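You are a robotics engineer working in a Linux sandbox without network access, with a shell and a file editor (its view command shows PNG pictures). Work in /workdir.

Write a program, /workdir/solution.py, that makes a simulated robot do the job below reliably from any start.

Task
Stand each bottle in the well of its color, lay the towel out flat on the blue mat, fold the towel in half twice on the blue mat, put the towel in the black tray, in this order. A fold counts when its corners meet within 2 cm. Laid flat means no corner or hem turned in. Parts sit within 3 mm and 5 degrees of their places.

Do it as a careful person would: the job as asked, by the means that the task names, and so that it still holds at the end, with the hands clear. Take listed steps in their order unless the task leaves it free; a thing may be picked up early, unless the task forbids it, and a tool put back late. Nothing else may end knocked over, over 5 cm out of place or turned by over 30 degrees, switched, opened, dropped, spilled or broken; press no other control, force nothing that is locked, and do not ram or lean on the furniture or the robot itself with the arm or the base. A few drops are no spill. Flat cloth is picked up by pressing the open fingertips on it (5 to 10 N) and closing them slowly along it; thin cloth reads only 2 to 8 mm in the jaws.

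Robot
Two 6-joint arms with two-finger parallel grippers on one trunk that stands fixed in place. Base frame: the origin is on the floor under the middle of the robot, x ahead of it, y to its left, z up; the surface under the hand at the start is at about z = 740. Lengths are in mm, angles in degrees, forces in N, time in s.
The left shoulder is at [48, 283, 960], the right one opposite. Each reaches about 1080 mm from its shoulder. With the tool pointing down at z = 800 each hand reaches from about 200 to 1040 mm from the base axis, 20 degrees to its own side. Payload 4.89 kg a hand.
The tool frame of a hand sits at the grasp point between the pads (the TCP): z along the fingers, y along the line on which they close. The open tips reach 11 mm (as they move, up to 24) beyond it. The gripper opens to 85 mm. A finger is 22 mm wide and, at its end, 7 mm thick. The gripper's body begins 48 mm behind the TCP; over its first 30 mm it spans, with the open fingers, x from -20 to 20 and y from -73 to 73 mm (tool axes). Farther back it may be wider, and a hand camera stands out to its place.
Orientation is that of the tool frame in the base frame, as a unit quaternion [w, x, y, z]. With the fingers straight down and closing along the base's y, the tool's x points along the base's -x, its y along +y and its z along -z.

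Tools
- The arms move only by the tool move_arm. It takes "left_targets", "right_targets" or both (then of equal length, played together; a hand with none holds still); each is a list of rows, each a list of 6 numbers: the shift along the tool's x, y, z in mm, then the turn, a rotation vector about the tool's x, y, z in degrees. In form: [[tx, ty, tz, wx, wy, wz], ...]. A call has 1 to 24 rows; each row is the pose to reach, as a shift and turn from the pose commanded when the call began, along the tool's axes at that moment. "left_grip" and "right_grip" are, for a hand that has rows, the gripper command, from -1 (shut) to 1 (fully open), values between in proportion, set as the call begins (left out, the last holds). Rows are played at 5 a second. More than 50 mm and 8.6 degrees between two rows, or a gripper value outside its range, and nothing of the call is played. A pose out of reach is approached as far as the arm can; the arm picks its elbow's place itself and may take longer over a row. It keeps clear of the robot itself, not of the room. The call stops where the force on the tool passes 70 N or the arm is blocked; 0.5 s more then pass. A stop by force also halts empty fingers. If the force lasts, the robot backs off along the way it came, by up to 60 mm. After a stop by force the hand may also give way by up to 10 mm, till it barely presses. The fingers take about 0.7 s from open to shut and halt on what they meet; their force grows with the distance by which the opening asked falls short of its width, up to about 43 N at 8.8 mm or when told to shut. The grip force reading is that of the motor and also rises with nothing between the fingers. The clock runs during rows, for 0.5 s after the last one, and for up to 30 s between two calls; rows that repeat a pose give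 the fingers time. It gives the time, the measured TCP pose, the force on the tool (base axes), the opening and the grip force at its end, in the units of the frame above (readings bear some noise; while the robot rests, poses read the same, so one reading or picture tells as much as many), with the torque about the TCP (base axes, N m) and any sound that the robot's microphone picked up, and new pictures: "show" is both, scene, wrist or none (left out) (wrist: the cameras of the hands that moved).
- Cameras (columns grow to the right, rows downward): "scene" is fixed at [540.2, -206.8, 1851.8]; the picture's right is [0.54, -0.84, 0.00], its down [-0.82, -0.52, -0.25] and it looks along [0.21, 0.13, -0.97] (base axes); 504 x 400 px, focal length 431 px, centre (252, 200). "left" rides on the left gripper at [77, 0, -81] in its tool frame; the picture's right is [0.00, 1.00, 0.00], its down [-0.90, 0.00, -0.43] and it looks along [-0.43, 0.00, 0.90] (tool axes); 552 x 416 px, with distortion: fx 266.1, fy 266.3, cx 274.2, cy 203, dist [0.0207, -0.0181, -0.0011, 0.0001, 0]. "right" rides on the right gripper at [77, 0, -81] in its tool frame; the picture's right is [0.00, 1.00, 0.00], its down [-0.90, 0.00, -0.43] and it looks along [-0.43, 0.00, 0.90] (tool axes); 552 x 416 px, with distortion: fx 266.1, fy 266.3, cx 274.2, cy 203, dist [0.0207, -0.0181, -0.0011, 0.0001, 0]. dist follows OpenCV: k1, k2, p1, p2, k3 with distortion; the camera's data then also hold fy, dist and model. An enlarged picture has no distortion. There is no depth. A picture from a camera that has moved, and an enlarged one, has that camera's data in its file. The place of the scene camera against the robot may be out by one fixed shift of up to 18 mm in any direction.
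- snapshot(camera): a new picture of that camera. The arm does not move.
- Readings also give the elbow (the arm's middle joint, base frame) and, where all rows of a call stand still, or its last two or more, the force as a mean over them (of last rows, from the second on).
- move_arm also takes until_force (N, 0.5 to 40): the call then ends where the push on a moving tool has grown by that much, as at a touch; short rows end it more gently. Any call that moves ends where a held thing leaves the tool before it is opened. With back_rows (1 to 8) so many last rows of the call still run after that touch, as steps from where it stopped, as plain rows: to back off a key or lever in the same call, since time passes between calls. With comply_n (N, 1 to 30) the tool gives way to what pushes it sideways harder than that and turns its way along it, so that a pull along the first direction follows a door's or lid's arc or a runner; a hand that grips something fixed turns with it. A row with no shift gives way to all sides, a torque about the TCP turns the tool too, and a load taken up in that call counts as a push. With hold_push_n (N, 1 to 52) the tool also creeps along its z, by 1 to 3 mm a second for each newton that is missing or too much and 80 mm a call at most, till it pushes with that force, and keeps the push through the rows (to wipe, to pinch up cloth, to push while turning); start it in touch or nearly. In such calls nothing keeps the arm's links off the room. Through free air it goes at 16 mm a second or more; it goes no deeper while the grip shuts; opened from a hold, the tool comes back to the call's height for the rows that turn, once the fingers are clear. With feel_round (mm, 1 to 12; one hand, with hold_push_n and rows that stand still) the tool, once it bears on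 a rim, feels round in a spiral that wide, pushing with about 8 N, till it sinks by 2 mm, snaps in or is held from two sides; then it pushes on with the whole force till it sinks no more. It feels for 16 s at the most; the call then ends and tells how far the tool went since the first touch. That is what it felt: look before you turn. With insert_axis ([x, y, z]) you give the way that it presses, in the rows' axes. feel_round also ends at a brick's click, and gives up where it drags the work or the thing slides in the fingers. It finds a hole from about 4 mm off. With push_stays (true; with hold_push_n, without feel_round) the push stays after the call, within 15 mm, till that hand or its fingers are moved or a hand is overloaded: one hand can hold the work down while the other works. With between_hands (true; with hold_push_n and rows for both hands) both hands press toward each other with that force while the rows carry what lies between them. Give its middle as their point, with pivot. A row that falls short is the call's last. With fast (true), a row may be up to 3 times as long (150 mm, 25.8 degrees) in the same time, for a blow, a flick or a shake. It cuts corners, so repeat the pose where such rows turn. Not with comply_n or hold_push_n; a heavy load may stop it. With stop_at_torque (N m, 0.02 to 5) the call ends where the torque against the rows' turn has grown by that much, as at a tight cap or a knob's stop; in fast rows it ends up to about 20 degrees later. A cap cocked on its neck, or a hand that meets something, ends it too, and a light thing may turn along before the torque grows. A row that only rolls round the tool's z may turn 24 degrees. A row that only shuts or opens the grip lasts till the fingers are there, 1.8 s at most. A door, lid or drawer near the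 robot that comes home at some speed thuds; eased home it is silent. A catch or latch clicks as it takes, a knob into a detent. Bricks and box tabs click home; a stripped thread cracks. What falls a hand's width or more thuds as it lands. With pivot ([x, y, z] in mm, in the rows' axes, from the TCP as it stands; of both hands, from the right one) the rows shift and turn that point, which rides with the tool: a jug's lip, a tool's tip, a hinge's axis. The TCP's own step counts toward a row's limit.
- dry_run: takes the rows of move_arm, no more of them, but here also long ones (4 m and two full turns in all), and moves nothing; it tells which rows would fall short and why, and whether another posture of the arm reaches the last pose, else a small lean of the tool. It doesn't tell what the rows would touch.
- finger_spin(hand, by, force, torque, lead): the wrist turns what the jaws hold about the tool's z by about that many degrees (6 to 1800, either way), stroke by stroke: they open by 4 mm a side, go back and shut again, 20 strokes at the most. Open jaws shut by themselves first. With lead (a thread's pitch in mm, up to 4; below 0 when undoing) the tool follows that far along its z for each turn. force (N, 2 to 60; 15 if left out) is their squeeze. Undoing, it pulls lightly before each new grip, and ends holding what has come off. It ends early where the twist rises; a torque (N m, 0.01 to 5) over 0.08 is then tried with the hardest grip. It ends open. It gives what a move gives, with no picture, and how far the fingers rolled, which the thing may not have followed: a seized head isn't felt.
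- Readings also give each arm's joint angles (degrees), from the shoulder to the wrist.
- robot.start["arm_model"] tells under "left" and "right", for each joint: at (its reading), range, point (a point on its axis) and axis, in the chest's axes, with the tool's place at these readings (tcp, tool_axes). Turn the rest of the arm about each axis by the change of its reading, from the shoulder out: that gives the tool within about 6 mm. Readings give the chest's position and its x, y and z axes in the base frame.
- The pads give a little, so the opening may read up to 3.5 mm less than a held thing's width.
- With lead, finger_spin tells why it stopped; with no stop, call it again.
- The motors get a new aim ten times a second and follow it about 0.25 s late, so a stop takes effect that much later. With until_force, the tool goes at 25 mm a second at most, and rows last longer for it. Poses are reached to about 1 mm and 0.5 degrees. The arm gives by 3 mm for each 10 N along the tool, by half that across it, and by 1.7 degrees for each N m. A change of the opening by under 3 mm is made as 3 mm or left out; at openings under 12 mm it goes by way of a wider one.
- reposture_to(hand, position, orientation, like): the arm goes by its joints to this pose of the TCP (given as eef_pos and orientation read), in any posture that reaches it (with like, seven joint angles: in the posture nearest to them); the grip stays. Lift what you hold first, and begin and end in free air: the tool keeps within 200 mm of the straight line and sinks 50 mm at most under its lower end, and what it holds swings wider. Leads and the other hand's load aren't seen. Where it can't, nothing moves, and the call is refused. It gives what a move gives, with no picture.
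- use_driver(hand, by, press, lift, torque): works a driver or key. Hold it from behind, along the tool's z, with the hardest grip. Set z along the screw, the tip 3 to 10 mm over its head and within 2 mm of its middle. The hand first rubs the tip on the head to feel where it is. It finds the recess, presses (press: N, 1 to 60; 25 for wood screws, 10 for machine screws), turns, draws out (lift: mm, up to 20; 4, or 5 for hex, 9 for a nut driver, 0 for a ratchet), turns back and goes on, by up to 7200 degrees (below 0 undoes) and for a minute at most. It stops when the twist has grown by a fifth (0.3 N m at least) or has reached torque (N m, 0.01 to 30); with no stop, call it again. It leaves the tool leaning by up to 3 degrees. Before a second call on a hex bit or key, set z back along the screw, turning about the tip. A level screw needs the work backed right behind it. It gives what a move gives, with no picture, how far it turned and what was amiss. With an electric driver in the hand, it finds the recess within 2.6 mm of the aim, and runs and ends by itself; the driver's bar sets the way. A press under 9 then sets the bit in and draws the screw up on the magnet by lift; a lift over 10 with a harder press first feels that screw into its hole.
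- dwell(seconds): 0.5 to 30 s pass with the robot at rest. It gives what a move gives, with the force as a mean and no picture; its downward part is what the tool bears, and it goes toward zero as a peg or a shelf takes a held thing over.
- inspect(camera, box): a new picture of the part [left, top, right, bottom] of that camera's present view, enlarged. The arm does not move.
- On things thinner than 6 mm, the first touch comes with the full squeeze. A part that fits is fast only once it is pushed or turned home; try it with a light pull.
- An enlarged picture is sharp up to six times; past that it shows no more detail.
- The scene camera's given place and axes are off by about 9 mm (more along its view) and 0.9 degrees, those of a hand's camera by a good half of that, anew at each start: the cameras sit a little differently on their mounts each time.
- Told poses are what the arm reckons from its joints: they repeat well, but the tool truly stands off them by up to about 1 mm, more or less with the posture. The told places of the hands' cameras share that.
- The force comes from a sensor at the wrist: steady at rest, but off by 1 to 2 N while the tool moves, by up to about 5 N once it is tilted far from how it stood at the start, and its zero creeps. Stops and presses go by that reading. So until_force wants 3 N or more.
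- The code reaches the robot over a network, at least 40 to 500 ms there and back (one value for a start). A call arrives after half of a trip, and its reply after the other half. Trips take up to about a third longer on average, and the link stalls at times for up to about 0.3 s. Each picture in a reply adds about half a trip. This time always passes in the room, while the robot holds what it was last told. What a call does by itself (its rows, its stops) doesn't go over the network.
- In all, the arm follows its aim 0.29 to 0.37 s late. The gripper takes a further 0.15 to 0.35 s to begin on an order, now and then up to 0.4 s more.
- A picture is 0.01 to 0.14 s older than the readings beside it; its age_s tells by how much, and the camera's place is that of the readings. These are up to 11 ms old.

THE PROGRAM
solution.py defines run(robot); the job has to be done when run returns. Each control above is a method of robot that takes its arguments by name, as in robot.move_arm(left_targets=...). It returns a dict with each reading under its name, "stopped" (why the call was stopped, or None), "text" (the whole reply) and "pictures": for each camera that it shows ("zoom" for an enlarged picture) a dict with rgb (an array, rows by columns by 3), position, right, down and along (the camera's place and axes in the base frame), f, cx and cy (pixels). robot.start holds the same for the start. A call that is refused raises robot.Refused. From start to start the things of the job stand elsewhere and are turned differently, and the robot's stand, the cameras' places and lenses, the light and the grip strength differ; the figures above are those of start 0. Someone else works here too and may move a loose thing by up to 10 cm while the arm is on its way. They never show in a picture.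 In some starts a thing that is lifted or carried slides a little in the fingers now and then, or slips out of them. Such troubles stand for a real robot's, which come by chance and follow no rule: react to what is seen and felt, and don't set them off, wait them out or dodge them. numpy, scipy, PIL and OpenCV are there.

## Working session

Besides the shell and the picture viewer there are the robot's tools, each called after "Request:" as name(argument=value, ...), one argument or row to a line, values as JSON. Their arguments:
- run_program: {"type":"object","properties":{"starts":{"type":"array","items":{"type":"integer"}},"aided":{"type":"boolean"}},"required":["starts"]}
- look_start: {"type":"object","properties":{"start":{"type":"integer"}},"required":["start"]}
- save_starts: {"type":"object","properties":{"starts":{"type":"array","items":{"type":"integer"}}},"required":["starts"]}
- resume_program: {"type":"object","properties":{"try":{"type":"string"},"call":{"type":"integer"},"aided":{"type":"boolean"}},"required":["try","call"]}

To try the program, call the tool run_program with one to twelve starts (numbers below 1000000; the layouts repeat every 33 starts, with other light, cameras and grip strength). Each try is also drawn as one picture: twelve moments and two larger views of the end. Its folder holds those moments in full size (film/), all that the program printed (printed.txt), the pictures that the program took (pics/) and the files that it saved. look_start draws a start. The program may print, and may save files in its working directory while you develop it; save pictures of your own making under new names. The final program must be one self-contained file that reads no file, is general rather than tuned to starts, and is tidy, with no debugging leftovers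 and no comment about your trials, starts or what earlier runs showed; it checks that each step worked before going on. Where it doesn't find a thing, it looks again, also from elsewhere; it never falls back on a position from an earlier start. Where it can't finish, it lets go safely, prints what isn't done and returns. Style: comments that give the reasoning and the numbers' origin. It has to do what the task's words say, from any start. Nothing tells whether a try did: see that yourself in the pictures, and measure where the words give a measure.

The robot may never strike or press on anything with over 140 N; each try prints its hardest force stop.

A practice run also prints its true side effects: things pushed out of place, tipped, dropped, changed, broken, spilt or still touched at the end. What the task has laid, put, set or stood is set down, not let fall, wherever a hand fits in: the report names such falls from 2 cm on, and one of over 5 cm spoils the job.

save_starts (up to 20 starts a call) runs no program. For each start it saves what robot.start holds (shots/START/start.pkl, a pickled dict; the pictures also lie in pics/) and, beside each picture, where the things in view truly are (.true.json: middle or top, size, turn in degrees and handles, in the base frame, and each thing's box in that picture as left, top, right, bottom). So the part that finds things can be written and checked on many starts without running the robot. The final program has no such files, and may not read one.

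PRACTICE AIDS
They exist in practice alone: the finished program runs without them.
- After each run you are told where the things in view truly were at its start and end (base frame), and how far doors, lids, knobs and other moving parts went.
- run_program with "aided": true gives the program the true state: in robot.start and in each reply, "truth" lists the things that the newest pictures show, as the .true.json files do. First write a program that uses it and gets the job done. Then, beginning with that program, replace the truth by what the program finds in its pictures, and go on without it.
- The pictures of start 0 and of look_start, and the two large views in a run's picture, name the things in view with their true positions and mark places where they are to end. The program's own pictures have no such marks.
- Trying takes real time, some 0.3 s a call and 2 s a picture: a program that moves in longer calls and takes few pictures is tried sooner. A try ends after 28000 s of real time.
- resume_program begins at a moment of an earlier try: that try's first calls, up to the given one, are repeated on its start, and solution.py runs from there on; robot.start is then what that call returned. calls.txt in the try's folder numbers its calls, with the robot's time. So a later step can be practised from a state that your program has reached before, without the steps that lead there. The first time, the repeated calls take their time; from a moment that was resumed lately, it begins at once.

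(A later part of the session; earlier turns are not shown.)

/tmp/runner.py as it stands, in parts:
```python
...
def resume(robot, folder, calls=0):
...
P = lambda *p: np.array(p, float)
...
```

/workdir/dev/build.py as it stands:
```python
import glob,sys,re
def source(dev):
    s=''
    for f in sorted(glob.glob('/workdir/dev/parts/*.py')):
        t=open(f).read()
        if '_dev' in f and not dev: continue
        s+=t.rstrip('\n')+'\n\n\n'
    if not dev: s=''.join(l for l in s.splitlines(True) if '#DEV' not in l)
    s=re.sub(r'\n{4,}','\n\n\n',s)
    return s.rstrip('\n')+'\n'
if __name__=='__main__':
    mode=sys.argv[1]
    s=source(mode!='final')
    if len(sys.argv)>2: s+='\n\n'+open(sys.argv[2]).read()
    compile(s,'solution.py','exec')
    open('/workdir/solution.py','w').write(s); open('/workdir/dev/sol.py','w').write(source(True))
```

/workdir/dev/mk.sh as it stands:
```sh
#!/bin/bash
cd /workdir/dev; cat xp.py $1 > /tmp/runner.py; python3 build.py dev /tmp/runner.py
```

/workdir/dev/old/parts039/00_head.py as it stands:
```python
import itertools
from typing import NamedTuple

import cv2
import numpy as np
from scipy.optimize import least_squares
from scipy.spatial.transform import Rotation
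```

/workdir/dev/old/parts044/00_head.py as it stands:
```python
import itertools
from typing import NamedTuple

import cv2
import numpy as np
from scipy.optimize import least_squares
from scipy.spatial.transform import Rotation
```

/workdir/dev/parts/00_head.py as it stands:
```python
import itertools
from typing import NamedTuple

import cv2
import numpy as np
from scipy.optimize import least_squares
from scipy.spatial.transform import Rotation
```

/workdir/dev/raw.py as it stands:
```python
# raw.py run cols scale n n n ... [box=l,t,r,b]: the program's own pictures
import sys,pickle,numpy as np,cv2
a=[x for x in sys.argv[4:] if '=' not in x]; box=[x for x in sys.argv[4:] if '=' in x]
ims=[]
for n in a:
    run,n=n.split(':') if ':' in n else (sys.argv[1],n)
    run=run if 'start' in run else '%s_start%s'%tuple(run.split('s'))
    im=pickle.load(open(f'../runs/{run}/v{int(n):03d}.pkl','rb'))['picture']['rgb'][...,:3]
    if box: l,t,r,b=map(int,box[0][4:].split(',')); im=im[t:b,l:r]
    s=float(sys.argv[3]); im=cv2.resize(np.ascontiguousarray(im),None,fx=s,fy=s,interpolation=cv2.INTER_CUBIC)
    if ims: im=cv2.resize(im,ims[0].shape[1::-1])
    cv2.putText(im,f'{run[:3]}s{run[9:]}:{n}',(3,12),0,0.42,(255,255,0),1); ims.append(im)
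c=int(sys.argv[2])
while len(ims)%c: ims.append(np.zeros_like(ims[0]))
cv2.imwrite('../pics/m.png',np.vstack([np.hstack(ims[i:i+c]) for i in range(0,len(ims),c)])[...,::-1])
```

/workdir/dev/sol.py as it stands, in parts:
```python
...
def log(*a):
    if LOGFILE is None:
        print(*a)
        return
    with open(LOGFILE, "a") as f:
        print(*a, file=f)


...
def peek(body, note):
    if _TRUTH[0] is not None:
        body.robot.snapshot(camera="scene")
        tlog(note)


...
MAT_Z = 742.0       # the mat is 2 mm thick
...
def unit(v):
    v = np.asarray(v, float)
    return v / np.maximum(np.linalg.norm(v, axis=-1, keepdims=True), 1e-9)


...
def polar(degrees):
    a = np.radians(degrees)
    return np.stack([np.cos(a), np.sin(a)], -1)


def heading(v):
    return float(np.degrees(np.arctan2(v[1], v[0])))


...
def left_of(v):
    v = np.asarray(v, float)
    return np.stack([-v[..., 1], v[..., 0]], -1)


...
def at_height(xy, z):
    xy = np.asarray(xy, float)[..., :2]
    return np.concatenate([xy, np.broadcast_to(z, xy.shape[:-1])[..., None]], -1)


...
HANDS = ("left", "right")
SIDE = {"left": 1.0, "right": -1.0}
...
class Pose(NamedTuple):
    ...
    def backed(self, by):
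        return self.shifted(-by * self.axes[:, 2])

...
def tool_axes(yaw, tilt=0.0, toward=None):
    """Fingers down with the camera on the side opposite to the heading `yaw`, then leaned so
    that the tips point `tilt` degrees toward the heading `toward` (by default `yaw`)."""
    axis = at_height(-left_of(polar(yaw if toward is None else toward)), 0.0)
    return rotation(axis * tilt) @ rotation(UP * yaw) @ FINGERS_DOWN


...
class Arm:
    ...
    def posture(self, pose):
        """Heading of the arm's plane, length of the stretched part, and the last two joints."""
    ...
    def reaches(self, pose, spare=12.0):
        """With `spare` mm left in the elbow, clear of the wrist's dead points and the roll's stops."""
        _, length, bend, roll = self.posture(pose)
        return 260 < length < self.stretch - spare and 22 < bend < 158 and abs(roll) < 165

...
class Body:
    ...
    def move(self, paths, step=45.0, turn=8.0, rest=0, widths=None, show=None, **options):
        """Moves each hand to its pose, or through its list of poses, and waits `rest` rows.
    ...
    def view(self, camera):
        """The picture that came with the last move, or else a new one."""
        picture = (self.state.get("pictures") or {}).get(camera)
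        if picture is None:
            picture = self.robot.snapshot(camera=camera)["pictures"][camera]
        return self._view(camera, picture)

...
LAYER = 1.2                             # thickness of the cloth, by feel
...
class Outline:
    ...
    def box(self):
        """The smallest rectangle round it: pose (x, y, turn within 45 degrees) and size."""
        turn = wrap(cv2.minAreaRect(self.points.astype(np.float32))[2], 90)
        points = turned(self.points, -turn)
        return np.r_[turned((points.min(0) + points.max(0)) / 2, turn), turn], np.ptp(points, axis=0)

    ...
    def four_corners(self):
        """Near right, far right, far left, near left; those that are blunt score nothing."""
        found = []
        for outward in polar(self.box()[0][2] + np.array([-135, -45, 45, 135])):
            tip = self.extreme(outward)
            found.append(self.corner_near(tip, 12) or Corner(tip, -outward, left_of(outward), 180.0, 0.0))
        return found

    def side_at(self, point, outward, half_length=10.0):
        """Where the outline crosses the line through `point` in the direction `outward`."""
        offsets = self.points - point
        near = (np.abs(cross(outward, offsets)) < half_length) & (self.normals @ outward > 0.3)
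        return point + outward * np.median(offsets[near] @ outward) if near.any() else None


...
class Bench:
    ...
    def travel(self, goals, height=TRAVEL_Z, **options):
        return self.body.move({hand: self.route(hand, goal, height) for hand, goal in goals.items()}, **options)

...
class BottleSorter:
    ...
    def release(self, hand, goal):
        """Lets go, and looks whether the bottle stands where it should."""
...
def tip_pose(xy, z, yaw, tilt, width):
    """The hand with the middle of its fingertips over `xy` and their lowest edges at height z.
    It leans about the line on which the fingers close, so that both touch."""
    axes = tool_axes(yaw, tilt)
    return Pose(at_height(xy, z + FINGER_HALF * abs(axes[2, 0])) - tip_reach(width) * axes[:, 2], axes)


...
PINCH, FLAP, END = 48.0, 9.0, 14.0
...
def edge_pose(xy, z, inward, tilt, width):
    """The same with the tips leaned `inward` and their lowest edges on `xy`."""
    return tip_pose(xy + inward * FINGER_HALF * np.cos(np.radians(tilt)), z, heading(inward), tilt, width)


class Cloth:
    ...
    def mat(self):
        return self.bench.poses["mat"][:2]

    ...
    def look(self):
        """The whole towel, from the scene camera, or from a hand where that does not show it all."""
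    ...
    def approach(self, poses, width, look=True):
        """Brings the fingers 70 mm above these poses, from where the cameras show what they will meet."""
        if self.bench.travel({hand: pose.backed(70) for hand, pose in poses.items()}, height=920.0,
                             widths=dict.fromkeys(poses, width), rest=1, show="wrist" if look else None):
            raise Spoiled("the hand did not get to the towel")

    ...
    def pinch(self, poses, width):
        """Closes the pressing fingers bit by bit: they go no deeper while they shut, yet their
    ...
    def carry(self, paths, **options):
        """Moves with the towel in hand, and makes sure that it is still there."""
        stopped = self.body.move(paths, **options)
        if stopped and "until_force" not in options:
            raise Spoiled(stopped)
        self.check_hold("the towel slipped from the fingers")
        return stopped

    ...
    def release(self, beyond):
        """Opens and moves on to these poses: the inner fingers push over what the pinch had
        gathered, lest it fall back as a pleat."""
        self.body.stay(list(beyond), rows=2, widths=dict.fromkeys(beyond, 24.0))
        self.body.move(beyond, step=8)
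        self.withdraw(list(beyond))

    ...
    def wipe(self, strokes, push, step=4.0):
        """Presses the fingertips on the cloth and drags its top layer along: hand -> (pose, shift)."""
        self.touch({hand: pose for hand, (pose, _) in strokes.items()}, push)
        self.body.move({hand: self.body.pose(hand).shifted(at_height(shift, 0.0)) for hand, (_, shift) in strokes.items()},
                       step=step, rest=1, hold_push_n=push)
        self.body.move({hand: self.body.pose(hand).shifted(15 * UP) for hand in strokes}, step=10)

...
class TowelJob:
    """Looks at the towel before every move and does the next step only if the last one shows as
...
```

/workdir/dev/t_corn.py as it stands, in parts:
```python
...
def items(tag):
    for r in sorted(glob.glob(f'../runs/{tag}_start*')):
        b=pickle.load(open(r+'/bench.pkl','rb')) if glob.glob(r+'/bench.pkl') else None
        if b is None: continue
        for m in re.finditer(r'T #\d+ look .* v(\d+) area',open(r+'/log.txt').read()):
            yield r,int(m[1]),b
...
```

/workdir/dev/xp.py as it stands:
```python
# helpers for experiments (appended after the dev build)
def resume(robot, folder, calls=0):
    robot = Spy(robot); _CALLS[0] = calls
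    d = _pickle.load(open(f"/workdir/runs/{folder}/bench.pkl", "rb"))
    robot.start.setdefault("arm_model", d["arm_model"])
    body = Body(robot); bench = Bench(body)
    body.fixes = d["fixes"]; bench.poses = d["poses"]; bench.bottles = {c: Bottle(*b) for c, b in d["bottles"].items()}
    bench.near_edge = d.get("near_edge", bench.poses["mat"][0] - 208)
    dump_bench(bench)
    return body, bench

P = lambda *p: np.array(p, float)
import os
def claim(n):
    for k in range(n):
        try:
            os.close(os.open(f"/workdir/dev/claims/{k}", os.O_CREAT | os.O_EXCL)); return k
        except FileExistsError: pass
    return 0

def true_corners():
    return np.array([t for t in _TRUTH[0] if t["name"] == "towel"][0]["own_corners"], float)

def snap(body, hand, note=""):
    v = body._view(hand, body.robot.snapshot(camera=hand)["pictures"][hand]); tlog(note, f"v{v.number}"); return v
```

View /workdir/pics/m.png

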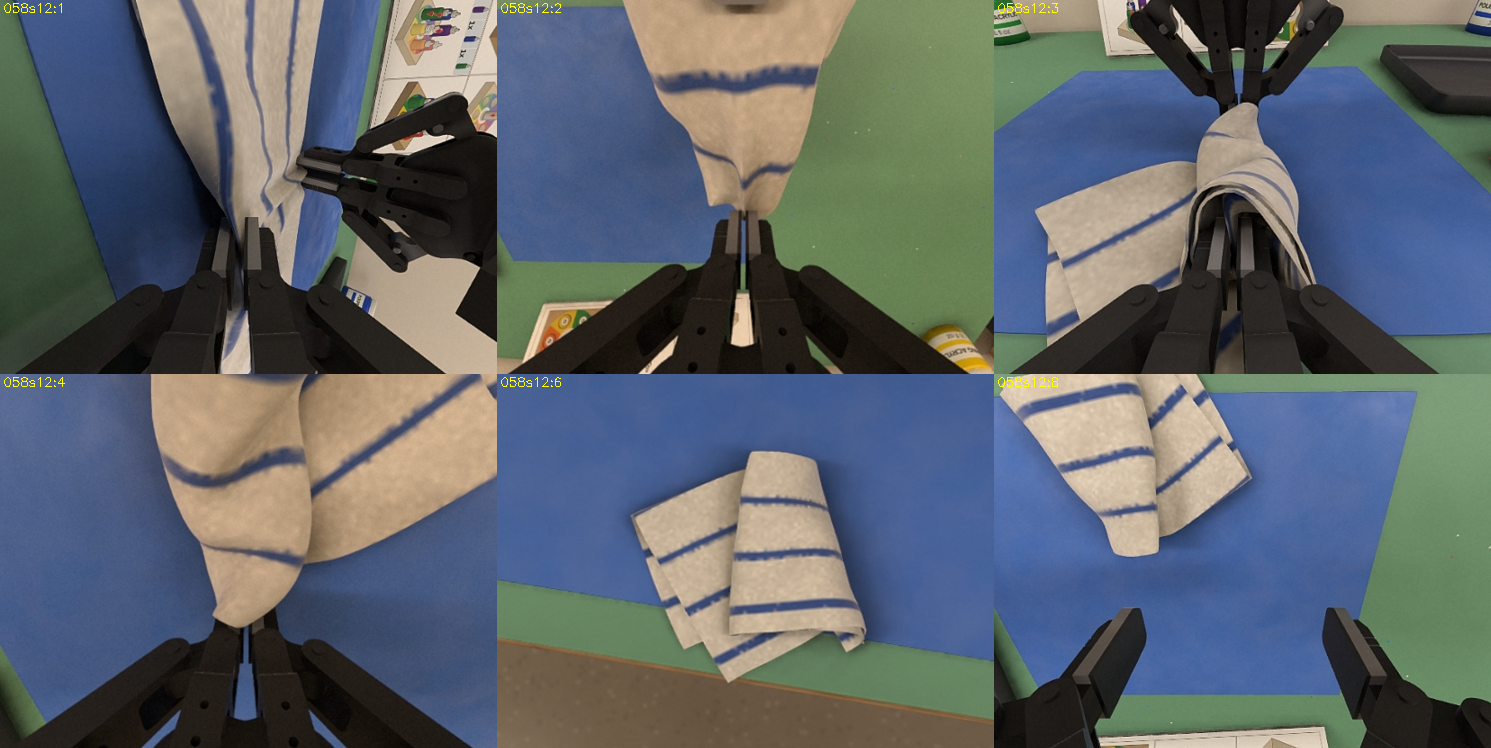

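```bash
cd /workdir/dev; grep -vE "hold_push" ../runs/044_start12/log.txt | cut -c1-210 | sed -n 1,60p; grep -n "_SIZE\b.*=\|_Z\b.*=" parts/10_vision.py parts/00_head.py | head -20
```

```text
  view 1 scene
  view 2 scene
T #121 look [[688, -212, 743], [915, -191, 743], [945, 152, 756], [669, 177, 743]] 0.85 777.0 d01 228 d23 277 d03 389 d12 345 max 446 v2 area 0.850 open 1.00 [799.5 -19.3  -0.7] [291.6 388.6] [261.9 333.7] [(91
== step 0 TowelJob.flatten #121
  [#122 309.4s/13] L[700.  163.5 833.8] e[ 1.9  2.3 -1.3] F[-0.1  0.2  0.7] w48.1 R[ 717.  -190.6  834.1] e[-0.6  0.2 -1. ] F[-0.3 -0.6  0.5] w48.3 {'left_grip': 0.13, 'right_grip': 0.13} 
  view 3 left
near look left [666.8 176.5] 1.0 -> (array([667.9, 177.7]), 93, 1.0)
  view 4 right
near look right [ 686.3 -212.4] 1.0 -> (array([ 688.1, -211.6]), 85, 1.0)
  [#123 311.5s/17] L[699.1 161.7 766.9] e[-0.1 -0.2 -0.2] F[-0.2  0.8  1. ] w48.1 R[ 717.9 -190.4  767.6] e[-0.2 -0.5  0.5] F[-0.1 -0.6  0.5] w48.3  
  [#129 327.7s/80] L[ 776.   218.5 1064.8] e[ 1.9  0.3 -5.2] F[-0.3  0.1 -0.1] w2.8 R[ 774.9 -108.2 1065.4] e[ 0.8  0.2 -4.6] F[-0.4 -0.3 -0.4] w2.8  
  [#130 330.1s/89] L[ 775.2  242.8 1067. ] e[  1.1 -72.1  -3. ] F[-0.3 -1.8  0.4] w2.8 R[ 774.3 -132.5 1066.5] e[ 0.2 72.6 -3.5] F[-0.3  2.1  0. ] w2.8 {'until_force': 3.5} ["stopped in row 9 (right hand): the 
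span 367.08950245686725 stopped in row 9 (right hand): the force on the tool changed by as much as was asked; the commanded pose now lies on the row's line, as far along as the tool got
expected 368.0
  [#131 332.6s/99] L[ 878.4  182.4 1068.5] e[ 0.4  0.7 -1.1] F[-0.7  1.2 -0.2] w2.8 R[ 878.3 -188.4 1070. ] e[ 0.3 -0.6  0.4] F[ 0.  -1.2 -0.1] w2.8  
  [#132 337.8s/123] L[557.7 180.4 784.6] e[ 0.6 -0.  -0.4] F[0.  0.5 0.3] w2.8 R[ 556.5 -185.6  785.4] e[-0.6  1.   0.4] F[ 0.4 -0.3  0.8] w2.8  
  [#133 339.4s/128] L[557.7 180.4 784.6] e[0. 0. 0.] F[0.1 0.8 0.2] w29.7 R[ 556.5 -185.6  785.3] e[ 0.   0.  -0.1] F[ 0.5 -0.7  1.1] w29.7 {'left_grip': -0.29, 'right_grip': -0.29} 
  [#134 341.1s/134] L[557.5 180.3 854.8] e[-0.1 -0.2  0.2] F[-0.2  0.5 -0.1] w29.7 R[ 557.  -185.5  855.7] e[0.4 0.6 0.4] F[ 0.3 -0.9 -0.3] w29.9  
did ['lay']
  [#135 345.5s/139] L[ 469.5  519.4 1000.8] e[-0.5 -0.6  0.8] F[0.1 0.2 0.3] w29.7 R[ 470.2 -519.8 1001.7] e[0.2 0.2 1.7] F[-0.1  0.3  0.1] w29.7  
  view 5 scene
  view 6 scene
  [#138 351.3s/148] L[ 703.5   -1.7 1061.9] e[0.  0.8 1.9] F[-0.5  0.7  0.4] w85.1 {'left_grip': 1.0} 
  view 7 left
  [#139 353.8s/151] L[ 777.7   12.1 1060.3] e[0.9 0.2 0.3] F[-0.5  0.4  0.3] w85.1 {'left_grip': 1.0} 
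  view 8 left
  [#140 357.5s/156] L[ 824.   365.  1060.4] e[-0.1  0.1  0.4] F[-0.2  0.2  0.4] w85.1 {'left_grip': 1.0} 
  view 9 left
  [#141 361.1s/160] L[ 469.4  519.6 1000.1] e[-0.6 -0.4  0.1] F[-0.1  0.4  0.6] w85.1  
  [#142 365.6s/166] R[ 823.6 -395.4 1060.5] e[-0.5 -0.3  0.5] F[-0.4 -0.8  0. ] w84.9 {'right_grip': 1.0} 
  view 10 right
T #142 look [[568, -195, 667], [796, -201, 743], [798, 193, 747], [570, 189, 667]] 0.79 750.0 d01 240 d23 242 d03 384 d12 394 max 458 v6 area 0.716 open 0.68 [693.5  -2.5   0. ] [214. 398.] [212.  391.5] [(794,
== step 0 TowelJob.flatten #142
wipe {'left': array([150. ,   2.6]), 'right': array([153.9,  -1.4])}
  [#143 371.1s/174] L[762.7 169.7 838.9] e[0.3 0.4 0.5] F[-0.4  0.4  0.2] w0.0 R[ 777.9 -176.8  838.9] e[-0.4 -0.2  0.7] F[ 0.5 -0.7  0.8] w0.0 {'left_grip': -1.0, 'right_grip': -1.0} 
  view 11 left
  view 12 right
  [#144 373.2s/178] L[776.2 168.9 771.5] e[-0.3 -0.4 -0.4] F[-0.4  0.9  0.4] w0.0 R[ 778.5 -176.8  769.7] e[ 0.2 -0.2 -0.5] F[-0.3 -0.4  0.3] w0.0  
  [#147 381.5s/215] L[927.4 171.8 781.3] e[ 0.9  0.2 -2.4] F[-0.4  0.8 -0.9] w0.0 R[ 931.9 -176.7  777.4] e[ 1.1 -0.4 -4.9] F[ 0.3 -0.1 -0.4] w0.0  
did ['draw']
  [#148 386.5s/221] L[469.4 520.5 997.8] e[-0.6  0.5 -2.2] F[-0.1  0.1 -0.1] w0.0 R[ 473.  -521.7 1003.1] e[ 3.  -1.7  3.1] F[ 0.1 -0.1 -0.2] w0.0  
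  view 13 scene
  view 14 scene
T #150 look [[646, -194, 747], [942, -200, 743], [945, 191, 752], [651, 197, 749]] 1.0 752.0 d01 296 d23 294 d03 391 d12 391 max 492 v14 area 1.000 open 1.00 [793.9   0.1  -0.6] [305.2 397.7] [296.  394.1] [(94
== step 1 Hem.fold #150
  [#151 391.8s/230] L[800.2 182.1 835.9] e[ 0.8 -0.   0.8] F[-0.2  0.4  0.4] w47.6 R[ 792.8 -185.   833.5] e[ 0.4 -2.  -1.6] F[ 0.1 -0.4  0.7] w47.6 {'left_grip': 0.13, 'right_grip': 0.13} 
  view 15 left
near look left [650.1 197.9] 1.0 -> (array([647., 196.]), 94, 1.0)
  view 16 left
near look left [949.1 194.4] 1.0 -> (array([950.4, 190.7]), 84, 0.89)
  view 17 right
near look right [ 643.6 -195.4] 1.0 -> (array([ 644., -196.]), 93, 1.0)
  view 18 right
near look right [ 940.9 -198.5] 1.0 -> (array([ 940.9, -198.5]), 94, 1.0)
  [#152 394.0s/233] L[798.9 179.4 767.1] e[0.4 0.1 0. ] F[-0.3  0.5  0.3] w47.6 R[ 792.7 -183.2  766.9] e[ 0.2  0.  -0.2] F[-0.1 -0.6  1.1] w47.6  
T #158 pinched [[664, -196, 747], [922, -202, 744], [927, 194, 748], [669, 198, 748]] 0.91 761.0 d01 258 d23 258 d03 394 d12 396 max 473
  [#159 412.3s/303] L[642.1 178.1 927.9] e[-0.   0.7 -4.1] F[-0.2  0.5 -0.2] w2.8 R[ 642.7 -183.1  927.9] e[ 0.6  0.5 -4.1] F[ 0.3 -0.4  0. ] w2.8  
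T #160 hanging [[642, -198, 773], [653, -201, 775], [654, 192, 775], [639, 193, 774]] 0.11 921.0 d01 12 d23 15 d03 391 d12 393 max 394
  [#161 416.8s/326] L[775.6 177.6 779.2] e[-0.5  0.2  0.2] F[-0.7  0.1  0.4] w2.8 R[ 776.9 -183.8  779.8] e[ 0.8 -0.2  0.8] F[-0.8 -0.1  0.2] w2.8  
T #162 down [[649, -199, 747], [652, -201, 743], [651, 194, 743], [646, 193, 744]] 0.48 773.0 d01 5 d23 5 d03 392 d12 395 max 395
parts/10_vision.py:4:TABLE_Z = 740.0     # given with the task; every contact is still made by feel
parts/10_vision.py:5:MAT_Z = 742.0       # the mat is 2 mm thick
parts/10_vision.py:6:CADDY_Z = 776.0     # the caddy is a block 36 mm high
parts/10_vision.py:269:CADDY_SIZE = np.array([170.0, 156.0])
parts/10_vision.py:270:WELL_FLOOR_Z = 748.0    # by feel: the wells are 28 mm deep
parts/10_vision.py:289:MAT_SIZE, TRAY_SIZE = (380.0, 450.0), (194.0, 244.0)    # measured, mm
parts/10_vision.py:290:TRAY_FLOOR_Z, TRAY_RIM_Z = 744.0, 764.0
```

```bash
cd /workdir/dev; cat > r3.py <<'EOF'
def run(robot):
    body, bench = resume(robot, "044_start12", 168)
    log("edge", bench.near_edge, bench.poses)
    def at(h, x, y, z, t):
        a = tool_axes(-90 * SIDE[h], t, 0); return Pose(P(x, y + SIDE[h] * 75, z) - 25 * a[:, 2], a)
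    bench.travel({h: at(h, 570, 0, 800, 30) for h in HANDS}, height=920.0, widths=dict.fromkeys(HANDS, 50.0))
    for x, y, t in ((560, 0, 55), (560, 0, 70), (560, 0, 85), (560, 80, 75), (560, -80, 75), (520, 0, 75)):
        r = body.move({h: at(h, x, y, 742, t) for h in HANDS}, rest=1, show="both" if t == 70 else None)
        log(x, y, t, r, [np.round(body.arms[h].posture(at(h, x, y, 742, t))) for h in HANDS], body.state["left_joint angles"], body.state["right_joint angles"], body.state["left_elbow"])
        if t == 70:
            for c in ("left", "right", "scene"): body.view(c)
    for x in (835, 885):
        for y in (0, 60):
            log(x, y, [min([t for t in range(-60, 40, 2) if body.arms[h].reaches(at(h, x, y, 752, t))]) for h in HANDS])
    for x in (915, 935, 965, 985):
        for y in (-100, 0, 100):
            log("far pinch", x, y, [min([t for t in range(0, 70, 2) if body.arms[h].reaches(tip_pose(P(x, y), 743, 0, t, 48).backed(b))] + [99]) for h in HANDS for b in (0, 70)])
EOF
rm -f claims/*; ./mk.sh r3.py
```

```text
(no output)
```

Request:
resume_program(
  try="044_start12",
  call=168,
  aided=true,
)

```text
start 12: the program ran to its end; ended at 439 s after 7 calls; force stops 0; side effects: none; picture: runs/060_start12/film.png
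truly, at the start (base frame, mm): color wheel caddy middle [693.0, -364.0, 758.0], turned 13.0 degrees; white squeeze bottle middle [786.0, 2.0, 798.0], turned 166.0 degrees; red squeeze bottle middle [925.0, 39.0, 798.0], turned 22.0 degrees; orange squeeze bottle middle [830.0, -162.0, 798.0], turned 179.0 degrees; yellow squeeze bottle middle [913.0, -148.0, 798.0], turned 59.0 degrees; green squeeze bottle middle [679.0, 35.0, 798.0], turned 78.0 degrees; blue squeeze bottle middle [773.0, -81.0, 798.0], turned 124.0 degrees; purple squeeze bottle middle [910.0, -52.0, 798.0], turned -178.0 degrees; towel middle [826.0, 359.0, 760.0], its own corners [[809.0, 337.0, 753.0], [912.0, 256.0, 758.0], [873.0, 362.0, 758.0], [728.0, 466.0, 741.0]], 27% lying open; blue mat top [815.0, -15.0, 742.0], turned -90.0 degrees; linen tray top [925.0, -398.0, 744.0], turned -96.0 degrees; black tray middle [925.0, -398.0, 752.0], turned -96.0 degrees
truly, at the end (base frame, mm): color wheel caddy middle [693.0, -364.0, 758.0], turned 13.0 degrees; white squeeze bottle middle [693.0, -365.0, 804.0], turned 166.0 degrees; red squeeze bottle middle [709.0, -312.0, 804.0], turned 92.0 degrees; orange squeeze bottle middle [747.0, -351.0, 804.0], turned -161.0 degrees; yellow squeeze bottle middle [731.0, -405.0, 804.0], turned 59.0 degrees; green squeeze bottle middle [678.0, -416.0, 804.0], turned 62.0 degrees; blue squeeze bottle middle [640.0, -377.0, 804.0], turned 134.0 degrees; purple squeeze bottle middle [656.0, -324.0, 804.0], turned 147.0 degrees; towel middle [714.0, -2.0, 744.0], its own corners [[649.0, -198.0, 747.0], [652.0, -201.0, 743.0], [651.0, 194.0, 743.0], [646.0, 193.0, 744.0]], 51% lying open; blue mat top [815.0, -15.0, 742.0], turned -90.0 degrees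; linen tray top [925.0, -398.0, 744.0], turned -96.0 degrees
```

```bash
cd /workdir/dev; cut -c1-260 ../runs/060_start12/log.txt; python3 raw.py 060s12 3 1 1 2 3
```

```text
edge 582.1416226107873 {'mat': array([814.1, -15.1,   0.1]), 'caddy': array([ 693.2, -364.5,   13.4]), 'tray': array([ 926. , -398.9,   -6.5])}
  [#169 432.3s/5] L[556.7  75.6 820.4] e[-0.8  0.6 -1.3] F[-0.4  1.3 -0.2] w49.9 R[557.5 -74.5 822.9] e[0.  0.5 1.2] F[ 0.4 -1.4  1.2] w49.9 {'left_grip': 0.18, 'right_grip': 0.18} 
  [#170 434.3s/7] L[539.2  75.4 755.9] e[-0.3  0.4 -0.4] F[-0.4  1.5 -1.1] w49.9 R[539.6 -75.7 756.5] e[ 0.1 -0.7  0.2] F[-0.3 -2.1  1.3] w49.9  
560 0 55 None [array([-33., 387.,  63.,  69.]), array([ 33., 387., 117., -69.])] [33.1, 54.1, 0.0, 123.8, 228.2, 116.3, -69.7] [33.2, 54.0, 0.0, 123.7, 227.9, 116.7, -69.7] [343.8, 225.9, 1208.9]
  [#171 435.5s/10] L[537.7  74.9 751.8] e[ 1.2 -0.1  1.2] F[-0.9  1.  -0.9] w49.9 R[537.3 -74.4 751.8] e[0.8 0.6 1.2] F[-0.1 -2.7  0.9] w49.9  
560 0 70 None [array([-36., 423.,  57.,  76.]), array([ 36., 423., 123., -76.])] [35.3, 62.6, 0.0, 119.8, 243.4, 121.9, -73.8] [35.4, 62.9, 0.0, 119.6, 244.0, 122.1, -73.8] [363.9, 195.8, 1156.0]
  view 1 left
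  view 2 right
  view 3 scene
  [#172 436.3s/11] L[537.6  74.9 751.8] e[ 2.5 -0.1  7.6] F[-0.8  1.1 -0.8] w49.9 R[537.2 -74.3 751.8] e[2.1 0.7 7.6] F[-0.3 -2.7  1. ] w49.9  ['stops so far: 1', 'stopped in row 1 (left hand): the arm was blocked (arm near the other arm); the commanded pose i
560 0 85 stopped in row 1 (left hand): the arm was blocked (arm near the other arm); the commanded pose is now the measured one [array([-37., 484.,  53.,  86.]), array([ 37., 484., 127., -86.])] [35.3, 62.7, 0.0, 119.7, 243.5, 122.0, -73.8] [35.4, 63.0, 0.0, 1
  [#173 437.3s/13] L[536.2 114.4 750. ] e[  0.3 -40.6   1.5] F[-1.   0.8 -1.2] w49.9 R[537.4 -72.  751.8] e[  1.5 -77.    3.3] F[-0.2 -2.3  1. ] w49.9  ['stops so far: 1']
560 80 75 out of reach [array([-26., 391.,  65.,  83.]), array([ 44., 498., 133., -76.])] [31.0, 66.8, 0.0, 121.8, 255.8, 119.1, -78.5] [35.7, 62.9, 0.0, 119.2, 243.6, 122.4, -73.7] [391.0, 212.9, 1127.0]
  [#174 438.2s/14] L[536.9  93.4 750.1] e[ 1.  98.4  1.6] F[-1.2  1.2 -1.5] w49.9 R[536.3 -99.2 750.9] e[ 0.4 55.8  2.4] F[-0.2 -2.   0.8] w49.9  ['stops so far: 1']
560 -80 75 out of reach [array([-44., 498.,  47.,  76.]), array([ 26., 391., 115., -83.])] [33.9, 67.2, 0.0, 118.9, 253.8, 122.1, -78.0] [32.9, 65.7, 0.0, 120.7, 252.3, 120.6, -76.9] [381.0, 195.8, 1124.9]
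  [#175 438.9s/15] L[536.5  93.4 750. ] e[40.6 18.4  1.5] F[-1.3  1.2 -1.4] w49.9 R[536.4 -99.3 750.8] e[ 40.5 -24.3   2.3] F[ 0.1 -2.   0.8] w49.9  ['stops so far: 2', 'stopped in row 1 (left hand): the arm was blocked (arm near the other arm); the commanded 
520 0 75 stopped in row 1 (left hand): the arm was blocked (arm near the other arm); the commanded pose is now the measured one [array([-40., 421.,  52.,  78.]), array([ 40., 421., 128., -78.])] [33.9, 67.2, 0.0, 118.9, 253.8, 122.1, -78.0] [32.9, 65.8, 0.0, 1
835 0 [-14, -14]
835 60 [-18, -8]
885 0 [-4, -4]
885 60 [-8, 2]
far pinch 915 -100 [26, 20, 0, 2]
far pinch 915 0 [10, 10, 10, 10]
far pinch 915 100 [0, 2, 26, 20]
far pinch 935 -100 [32, 24, 6, 6]
far pinch 935 0 [16, 14, 16, 14]
far pinch 935 100 [6, 6, 32, 24]
far pinch 965 -100 [48, 30, 12, 10]
far pinch 965 0 [24, 18, 24, 18]
far pinch 965 100 [12, 10, 48, 30]
far pinch 985 -100 [99, 36, 16, 14]
far pinch 985 0 [30, 22, 30, 22]
far pinch 985 100 [16, 14, 99, 36]
```

View /workdir/pics/m.png

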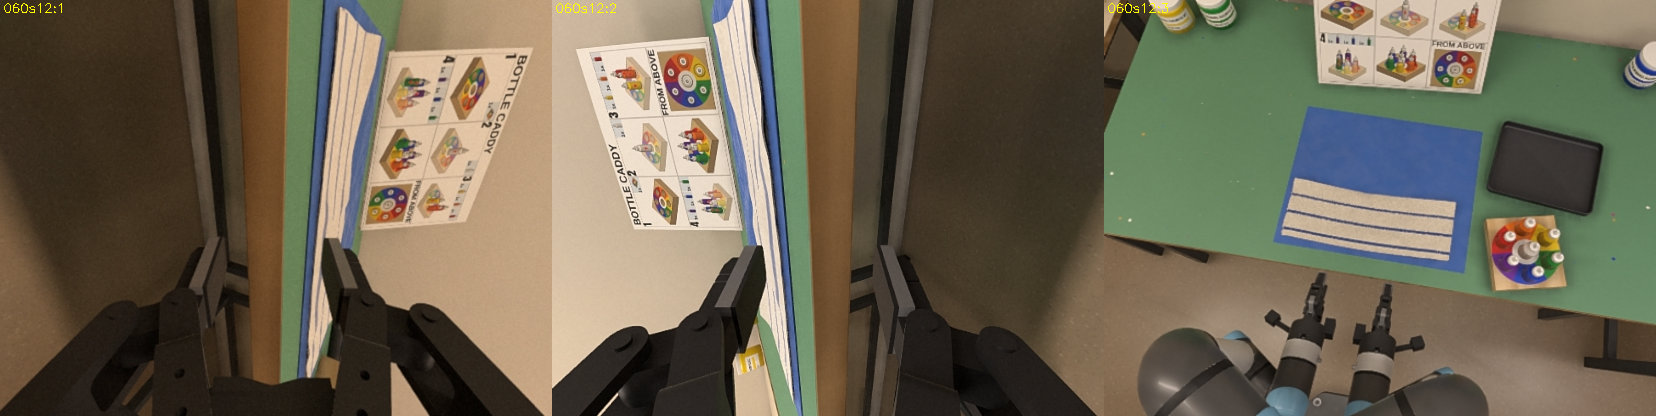

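```bash
cd /workdir/dev; cat > r3.py <<'EOF'
X, Y = P(1, 0), P(0, 1)
def fold1(job, centre=0.0, high=12):
    cloth, body, bench = job.cloth, job.cloth.body, job.bench
    outline = cloth.look()
    nr, fr, fl, nl = (c.point for c in outline.four_corners())
    near, far = (nr + nl) / 2, (fr + fl) / 2
    along = unit(far - near)
    poses = {"right": tip_pose(near + END * along, MAT_Z + LAYER, heading(along), 0, PINCH),
             "left": tip_pose(far - END * along, MAT_Z + LAYER, heading(along), 25, PINCH)}
    cloth.approach(poses, PINCH, look=False)
    cloth.pinch(poses, PINCH); peek(body, "pinched")
    end = centre - 99 + 24
    x = cloth.mat[0] - 178 + 148
    stations = [at_height((near + far) / 2, MAT_Z + 110)] + [P(x, end + y, MAT_Z + z) for y, z in ((235, 215), (222, 170), (110, 75), (45, 28), (0, high), (-30, 14))]
    course = job.folder.course({h: body.pose(h) for h in HANDS}, heading(along), stations); log("swing", course[1])
    cloth.carry({h: p[:2] for h, p in course[0].items()}, step=22, rest=4); peek(body, "hanging")
    cloth.carry({h: p[2:-1] for h, p in course[0].items()}, step=16, rest=1); peek(body, "down")
    cloth.release({h: p[-1] for h, p in course[0].items()})
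    return cloth.look()

def slide(job, outline, over=26.0, push=4.0, inset=10):
    cloth, body, bench = job.cloth, job.cloth.body, job.bench
    pose, size = outline.box(); along = polar(pose[2])
    spots = [outline.side_at(pose[:2] + s * along, -left_of(along)) + inset * left_of(along) for s in (-75, 110)]
    shift = P(bench.near_edge - over - (pose[0] - size[0] / 2), 0)
    log("slide", spots, shift)
    poses = {"right": tip_pose(spots[0], MAT_Z + 2 * LAYER, 0, 0, 0), "left": tip_pose(spots[1], MAT_Z + 2 * LAYER, 0, 22, 0)}
    cloth.approach(poses, 0.0, look=False)
    cloth.wipe({h: (poses[h], shift) for h in HANDS}, push, step=5)
    return cloth.look()

def run(robot):
    body, bench = resume(robot, "044_start12", 148)
    job = TowelJob(bench)
    try: slide(job, fold1(job))
    except Spoiled as e: log("SPOILED", e)
EOF
rm -f claims/*; ./mk.sh r3.py; sed -n 26,34p ../runs/044_start12/calls.txt; head -3 ../runs/044_start12/calls.txt
```

```text
26 79.6 s move_arm
27 81.4 s move_arm
28 85.1 s move_arm
29 86.3 s move_arm
30 88.4 s move_arm
31 92.9 s move_arm
32 95.1 s move_arm
33 96.7 s move_arm
34 100.1 s move_arm
1 3.1 s move_arm
2 8.5 s move_arm
3 12.7 s move_arm
```

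Request:
resume_program(
  try="044_start12",
  call=148,
  aided=true,
)

```text
start 12: the program ran to its end; ended at 392 s after 3 calls; force stops 0; side effects: none; picture: runs/061_start12/film.png
truly, at the start (base frame, mm): color wheel caddy middle [693.0, -364.0, 758.0], turned 13.0 degrees; white squeeze bottle middle [786.0, 2.0, 798.0], turned 166.0 degrees; red squeeze bottle middle [925.0, 39.0, 798.0], turned 22.0 degrees; orange squeeze bottle middle [830.0, -162.0, 798.0], turned 179.0 degrees; yellow squeeze bottle middle [913.0, -148.0, 798.0], turned 59.0 degrees; green squeeze bottle middle [679.0, 35.0, 798.0], turned 78.0 degrees; blue squeeze bottle middle [773.0, -81.0, 798.0], turned 124.0 degrees; purple squeeze bottle middle [910.0, -52.0, 798.0], turned -178.0 degrees; towel middle [826.0, 359.0, 760.0], its own corners [[809.0, 337.0, 753.0], [912.0, 256.0, 758.0], [873.0, 362.0, 758.0], [728.0, 466.0, 741.0]], 27% lying open; blue mat top [815.0, -15.0, 742.0], turned -90.0 degrees; linen tray top [925.0, -398.0, 744.0], turned -96.0 degrees; black tray middle [925.0, -398.0, 752.0], turned -96.0 degrees
truly, at the end (base frame, mm): color wheel caddy middle [693.0, -364.0, 758.0], turned 13.0 degrees; white squeeze bottle middle [693.0, -365.0, 804.0], turned 166.0 degrees; red squeeze bottle middle [709.0, -312.0, 804.0], turned 92.0 degrees; orange squeeze bottle middle [747.0, -351.0, 804.0], turned -161.0 degrees; yellow squeeze bottle middle [731.0, -405.0, 804.0], turned 59.0 degrees; green squeeze bottle middle [678.0, -416.0, 804.0], turned 62.0 degrees; blue squeeze bottle middle [640.0, -377.0, 804.0], turned 134.0 degrees; purple squeeze bottle middle [656.0, -324.0, 804.0], turned 147.0 degrees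; towel middle [794.0, -1.0, 743.0], its own corners [[646.0, -194.0, 747.0], [942.0, -200.0, 743.0], [945.0, 191.0, 752.0], [651.0, 197.0, 749.0]], 100% lying open; blue mat top [815.0, -15.0, 742.0], turned -90.0 degrees; linen tray top [925.0, -398.0, 744.0], turned -96.0 degrees; leaflet middle [1192.0, -4.0, 873.0], turned -85.0 degrees
```

```bash
cd /workdir/dev; cut -c1-230 ../runs/061_start12/log.txt | grep -v "^  view"; python3 views.py 3 061s12:2 061s12:4 061s12:6
```

```text
T #150 look [[646, -194, 747], [942, -200, 743], [945, 191, 752], [651, 197, 749]] 1.0 752.0 d01 296 d23 294 d03 391 d12 391 max 492 v2 area 0.999 open 1.00 [793.9   0.1  -0.6] [305.2 397.6] [295.8 394.1] [299.1 397.1] [(941, -198
  [#151 391.6s/209] R[639.9 -61.3 928. ] e[-20.9 -62.3  92.9] F[ 0.3 -0.2  0.3] w47.6 L[842.5  59.9 931.4] e[-49.5  61.4 100.3] F[-0.7  1.2 -0.9] w47.6 {'right_grip': 0.13, 'left_grip': 0.13} ['stops so far: 1', 'stopped in row 17
SPOILED the hand did not get to the towelTraceback (most recent call last):
  File "/workdir/dev/views.py", line 26, in <module>
    sheet(sys.argv[2:],int(sys.argv[1]))
    ~~~~~^^^^^^^^^^^^^^^^^^^^^^^^^^^^^^^
  File "/workdir/dev/views.py", line 9, in sheet
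    v=load(f'../runs/{run}/v{int(n):03d}.pkl'); b=pickle.load(open(f'../runs/{run}/bench.pkl','rb'))
  File "/workdir/dev/vv.py", line 6, in load
    d=pickle.load(open(f,'rb')); v=View(d['camera'],d['picture'],d['fix'],d['gain']); v.state=d['state']; return v
                  ~~~~^^^^^^^^
FileNotFoundError: [Errno 2] No such file or directory: '../runs/061_start12/v004.pkl'
```

View /workdir/pics/m.png

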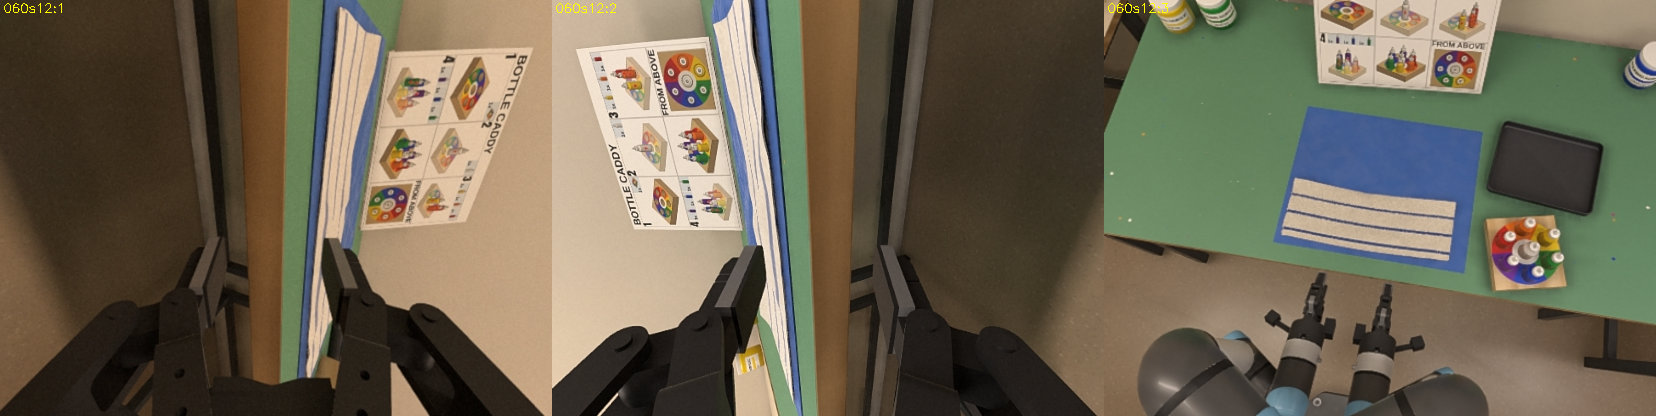

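```bash
cd /workdir/dev; grep -o "stopped in row.*" ../runs/061_start12/log.txt; python3 - <<'EOF'
s=open('r3.py').read()
s=s.replace('''"right": tip_pose(near + END * along, MAT_Z + LAYER, heading(along), 0, PINCH),
             "left": tip_pose(far - END * along, MAT_Z + LAYER, heading(along), 25, PINCH)}''','''"right": edge_pose(near + 9 * along, MAT_Z + LAYER, along, 22, PINCH),
             "left": edge_pose(far - 20 * along, MAT_Z + LAYER, along, 22, PINCH)}''')
s=s.replace('''tip_pose(spots[0], MAT_Z + 2 * LAYER, 0, 0, 0), "left": tip_pose(spots[1], MAT_Z + 2 * LAYER, 0, 22, 0)''','''tip_pose(spots[0], MAT_Z + 2 * LAYER, 0, 22, 0), "left": tip_pose(spots[1], MAT_Z + 2 * LAYER, 0, 14, 0)''')
open('r3.py','w').write(s)
EOF
./mk.sh r3.py
```

```text
stopped in row 17 (left hand): the arm was blocked (arm near the other arm); the commanded pose is now the measured one']
```

Request:
resume_program(
  try="044_start12",
  call=148,
  aided=true,
)

```text
start 12: the program ran to its end; ended at 450 s after 29 calls; force stops 0; side effects: none; picture: runs/062_start12/film.png
truly, at the start (base frame, mm): color wheel caddy middle [693.0, -364.0, 758.0], turned 13.0 degrees; white squeeze bottle middle [786.0, 2.0, 798.0], turned 166.0 degrees; red squeeze bottle middle [925.0, 39.0, 798.0], turned 22.0 degrees; orange squeeze bottle middle [830.0, -162.0, 798.0], turned 179.0 degrees; yellow squeeze bottle middle [913.0, -148.0, 798.0], turned 59.0 degrees; green squeeze bottle middle [679.0, 35.0, 798.0], turned 78.0 degrees; blue squeeze bottle middle [773.0, -81.0, 798.0], turned 124.0 degrees; purple squeeze bottle middle [910.0, -52.0, 798.0], turned -178.0 degrees; towel middle [826.0, 359.0, 760.0], its own corners [[809.0, 337.0, 753.0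], [912.0, 256.0, 758.0], [873.0, 362.0, 758.0], [728.0, 466.0, 741.0]], 27% lying open; blue mat top [815.0, -15.0, 742.0], turned -90.0 degrees; linen tray top [925.0, -398.0, 744.0], turned -96.0 degrees; black tray middle [925.0, -398.0, 752.0], turned -96.0 degrees
truly, at the end (base frame, mm): color wheel caddy middle [693.0, -364.0, 758.0], turned 13.0 degrees; white squeeze bottle middle [693.0, -365.0, 804.0], turned 166.0 degrees; red squeeze bottle middle [709.0, -312.0, 804.0], turned 92.0 degrees; orange squeeze bottle middle [747.0, -351.0, 804.0], turned -161.0 degrees; yellow squeeze bottle middle [731.0, -405.0, 804.0], turned 59.0 degrees; green squeeze bottle middle [678.0, -416.0, 804.0], turned 62.0 degrees; blue squeeze bottle middle [640.0, -377.0, 804.0], turned 134.0 degrees; purple squeeze bottle middle [656.0, -324.0, 804.0], turned 147.0 degrees; towel middle [735.0, 0.0, 745.0], its own corners [[609.0, 104.0, 741.0], [895.0, 79.0, 746.0], [889.0, 59.0, 751.0], [610.0, 108.0, 748.0]], 48% lying open; blue mat top [815.0, -15.0, 742.0], turned -90.0 degrees; linen tray top [925.0, -398.0, 744.0], turned -96.0 degrees
```

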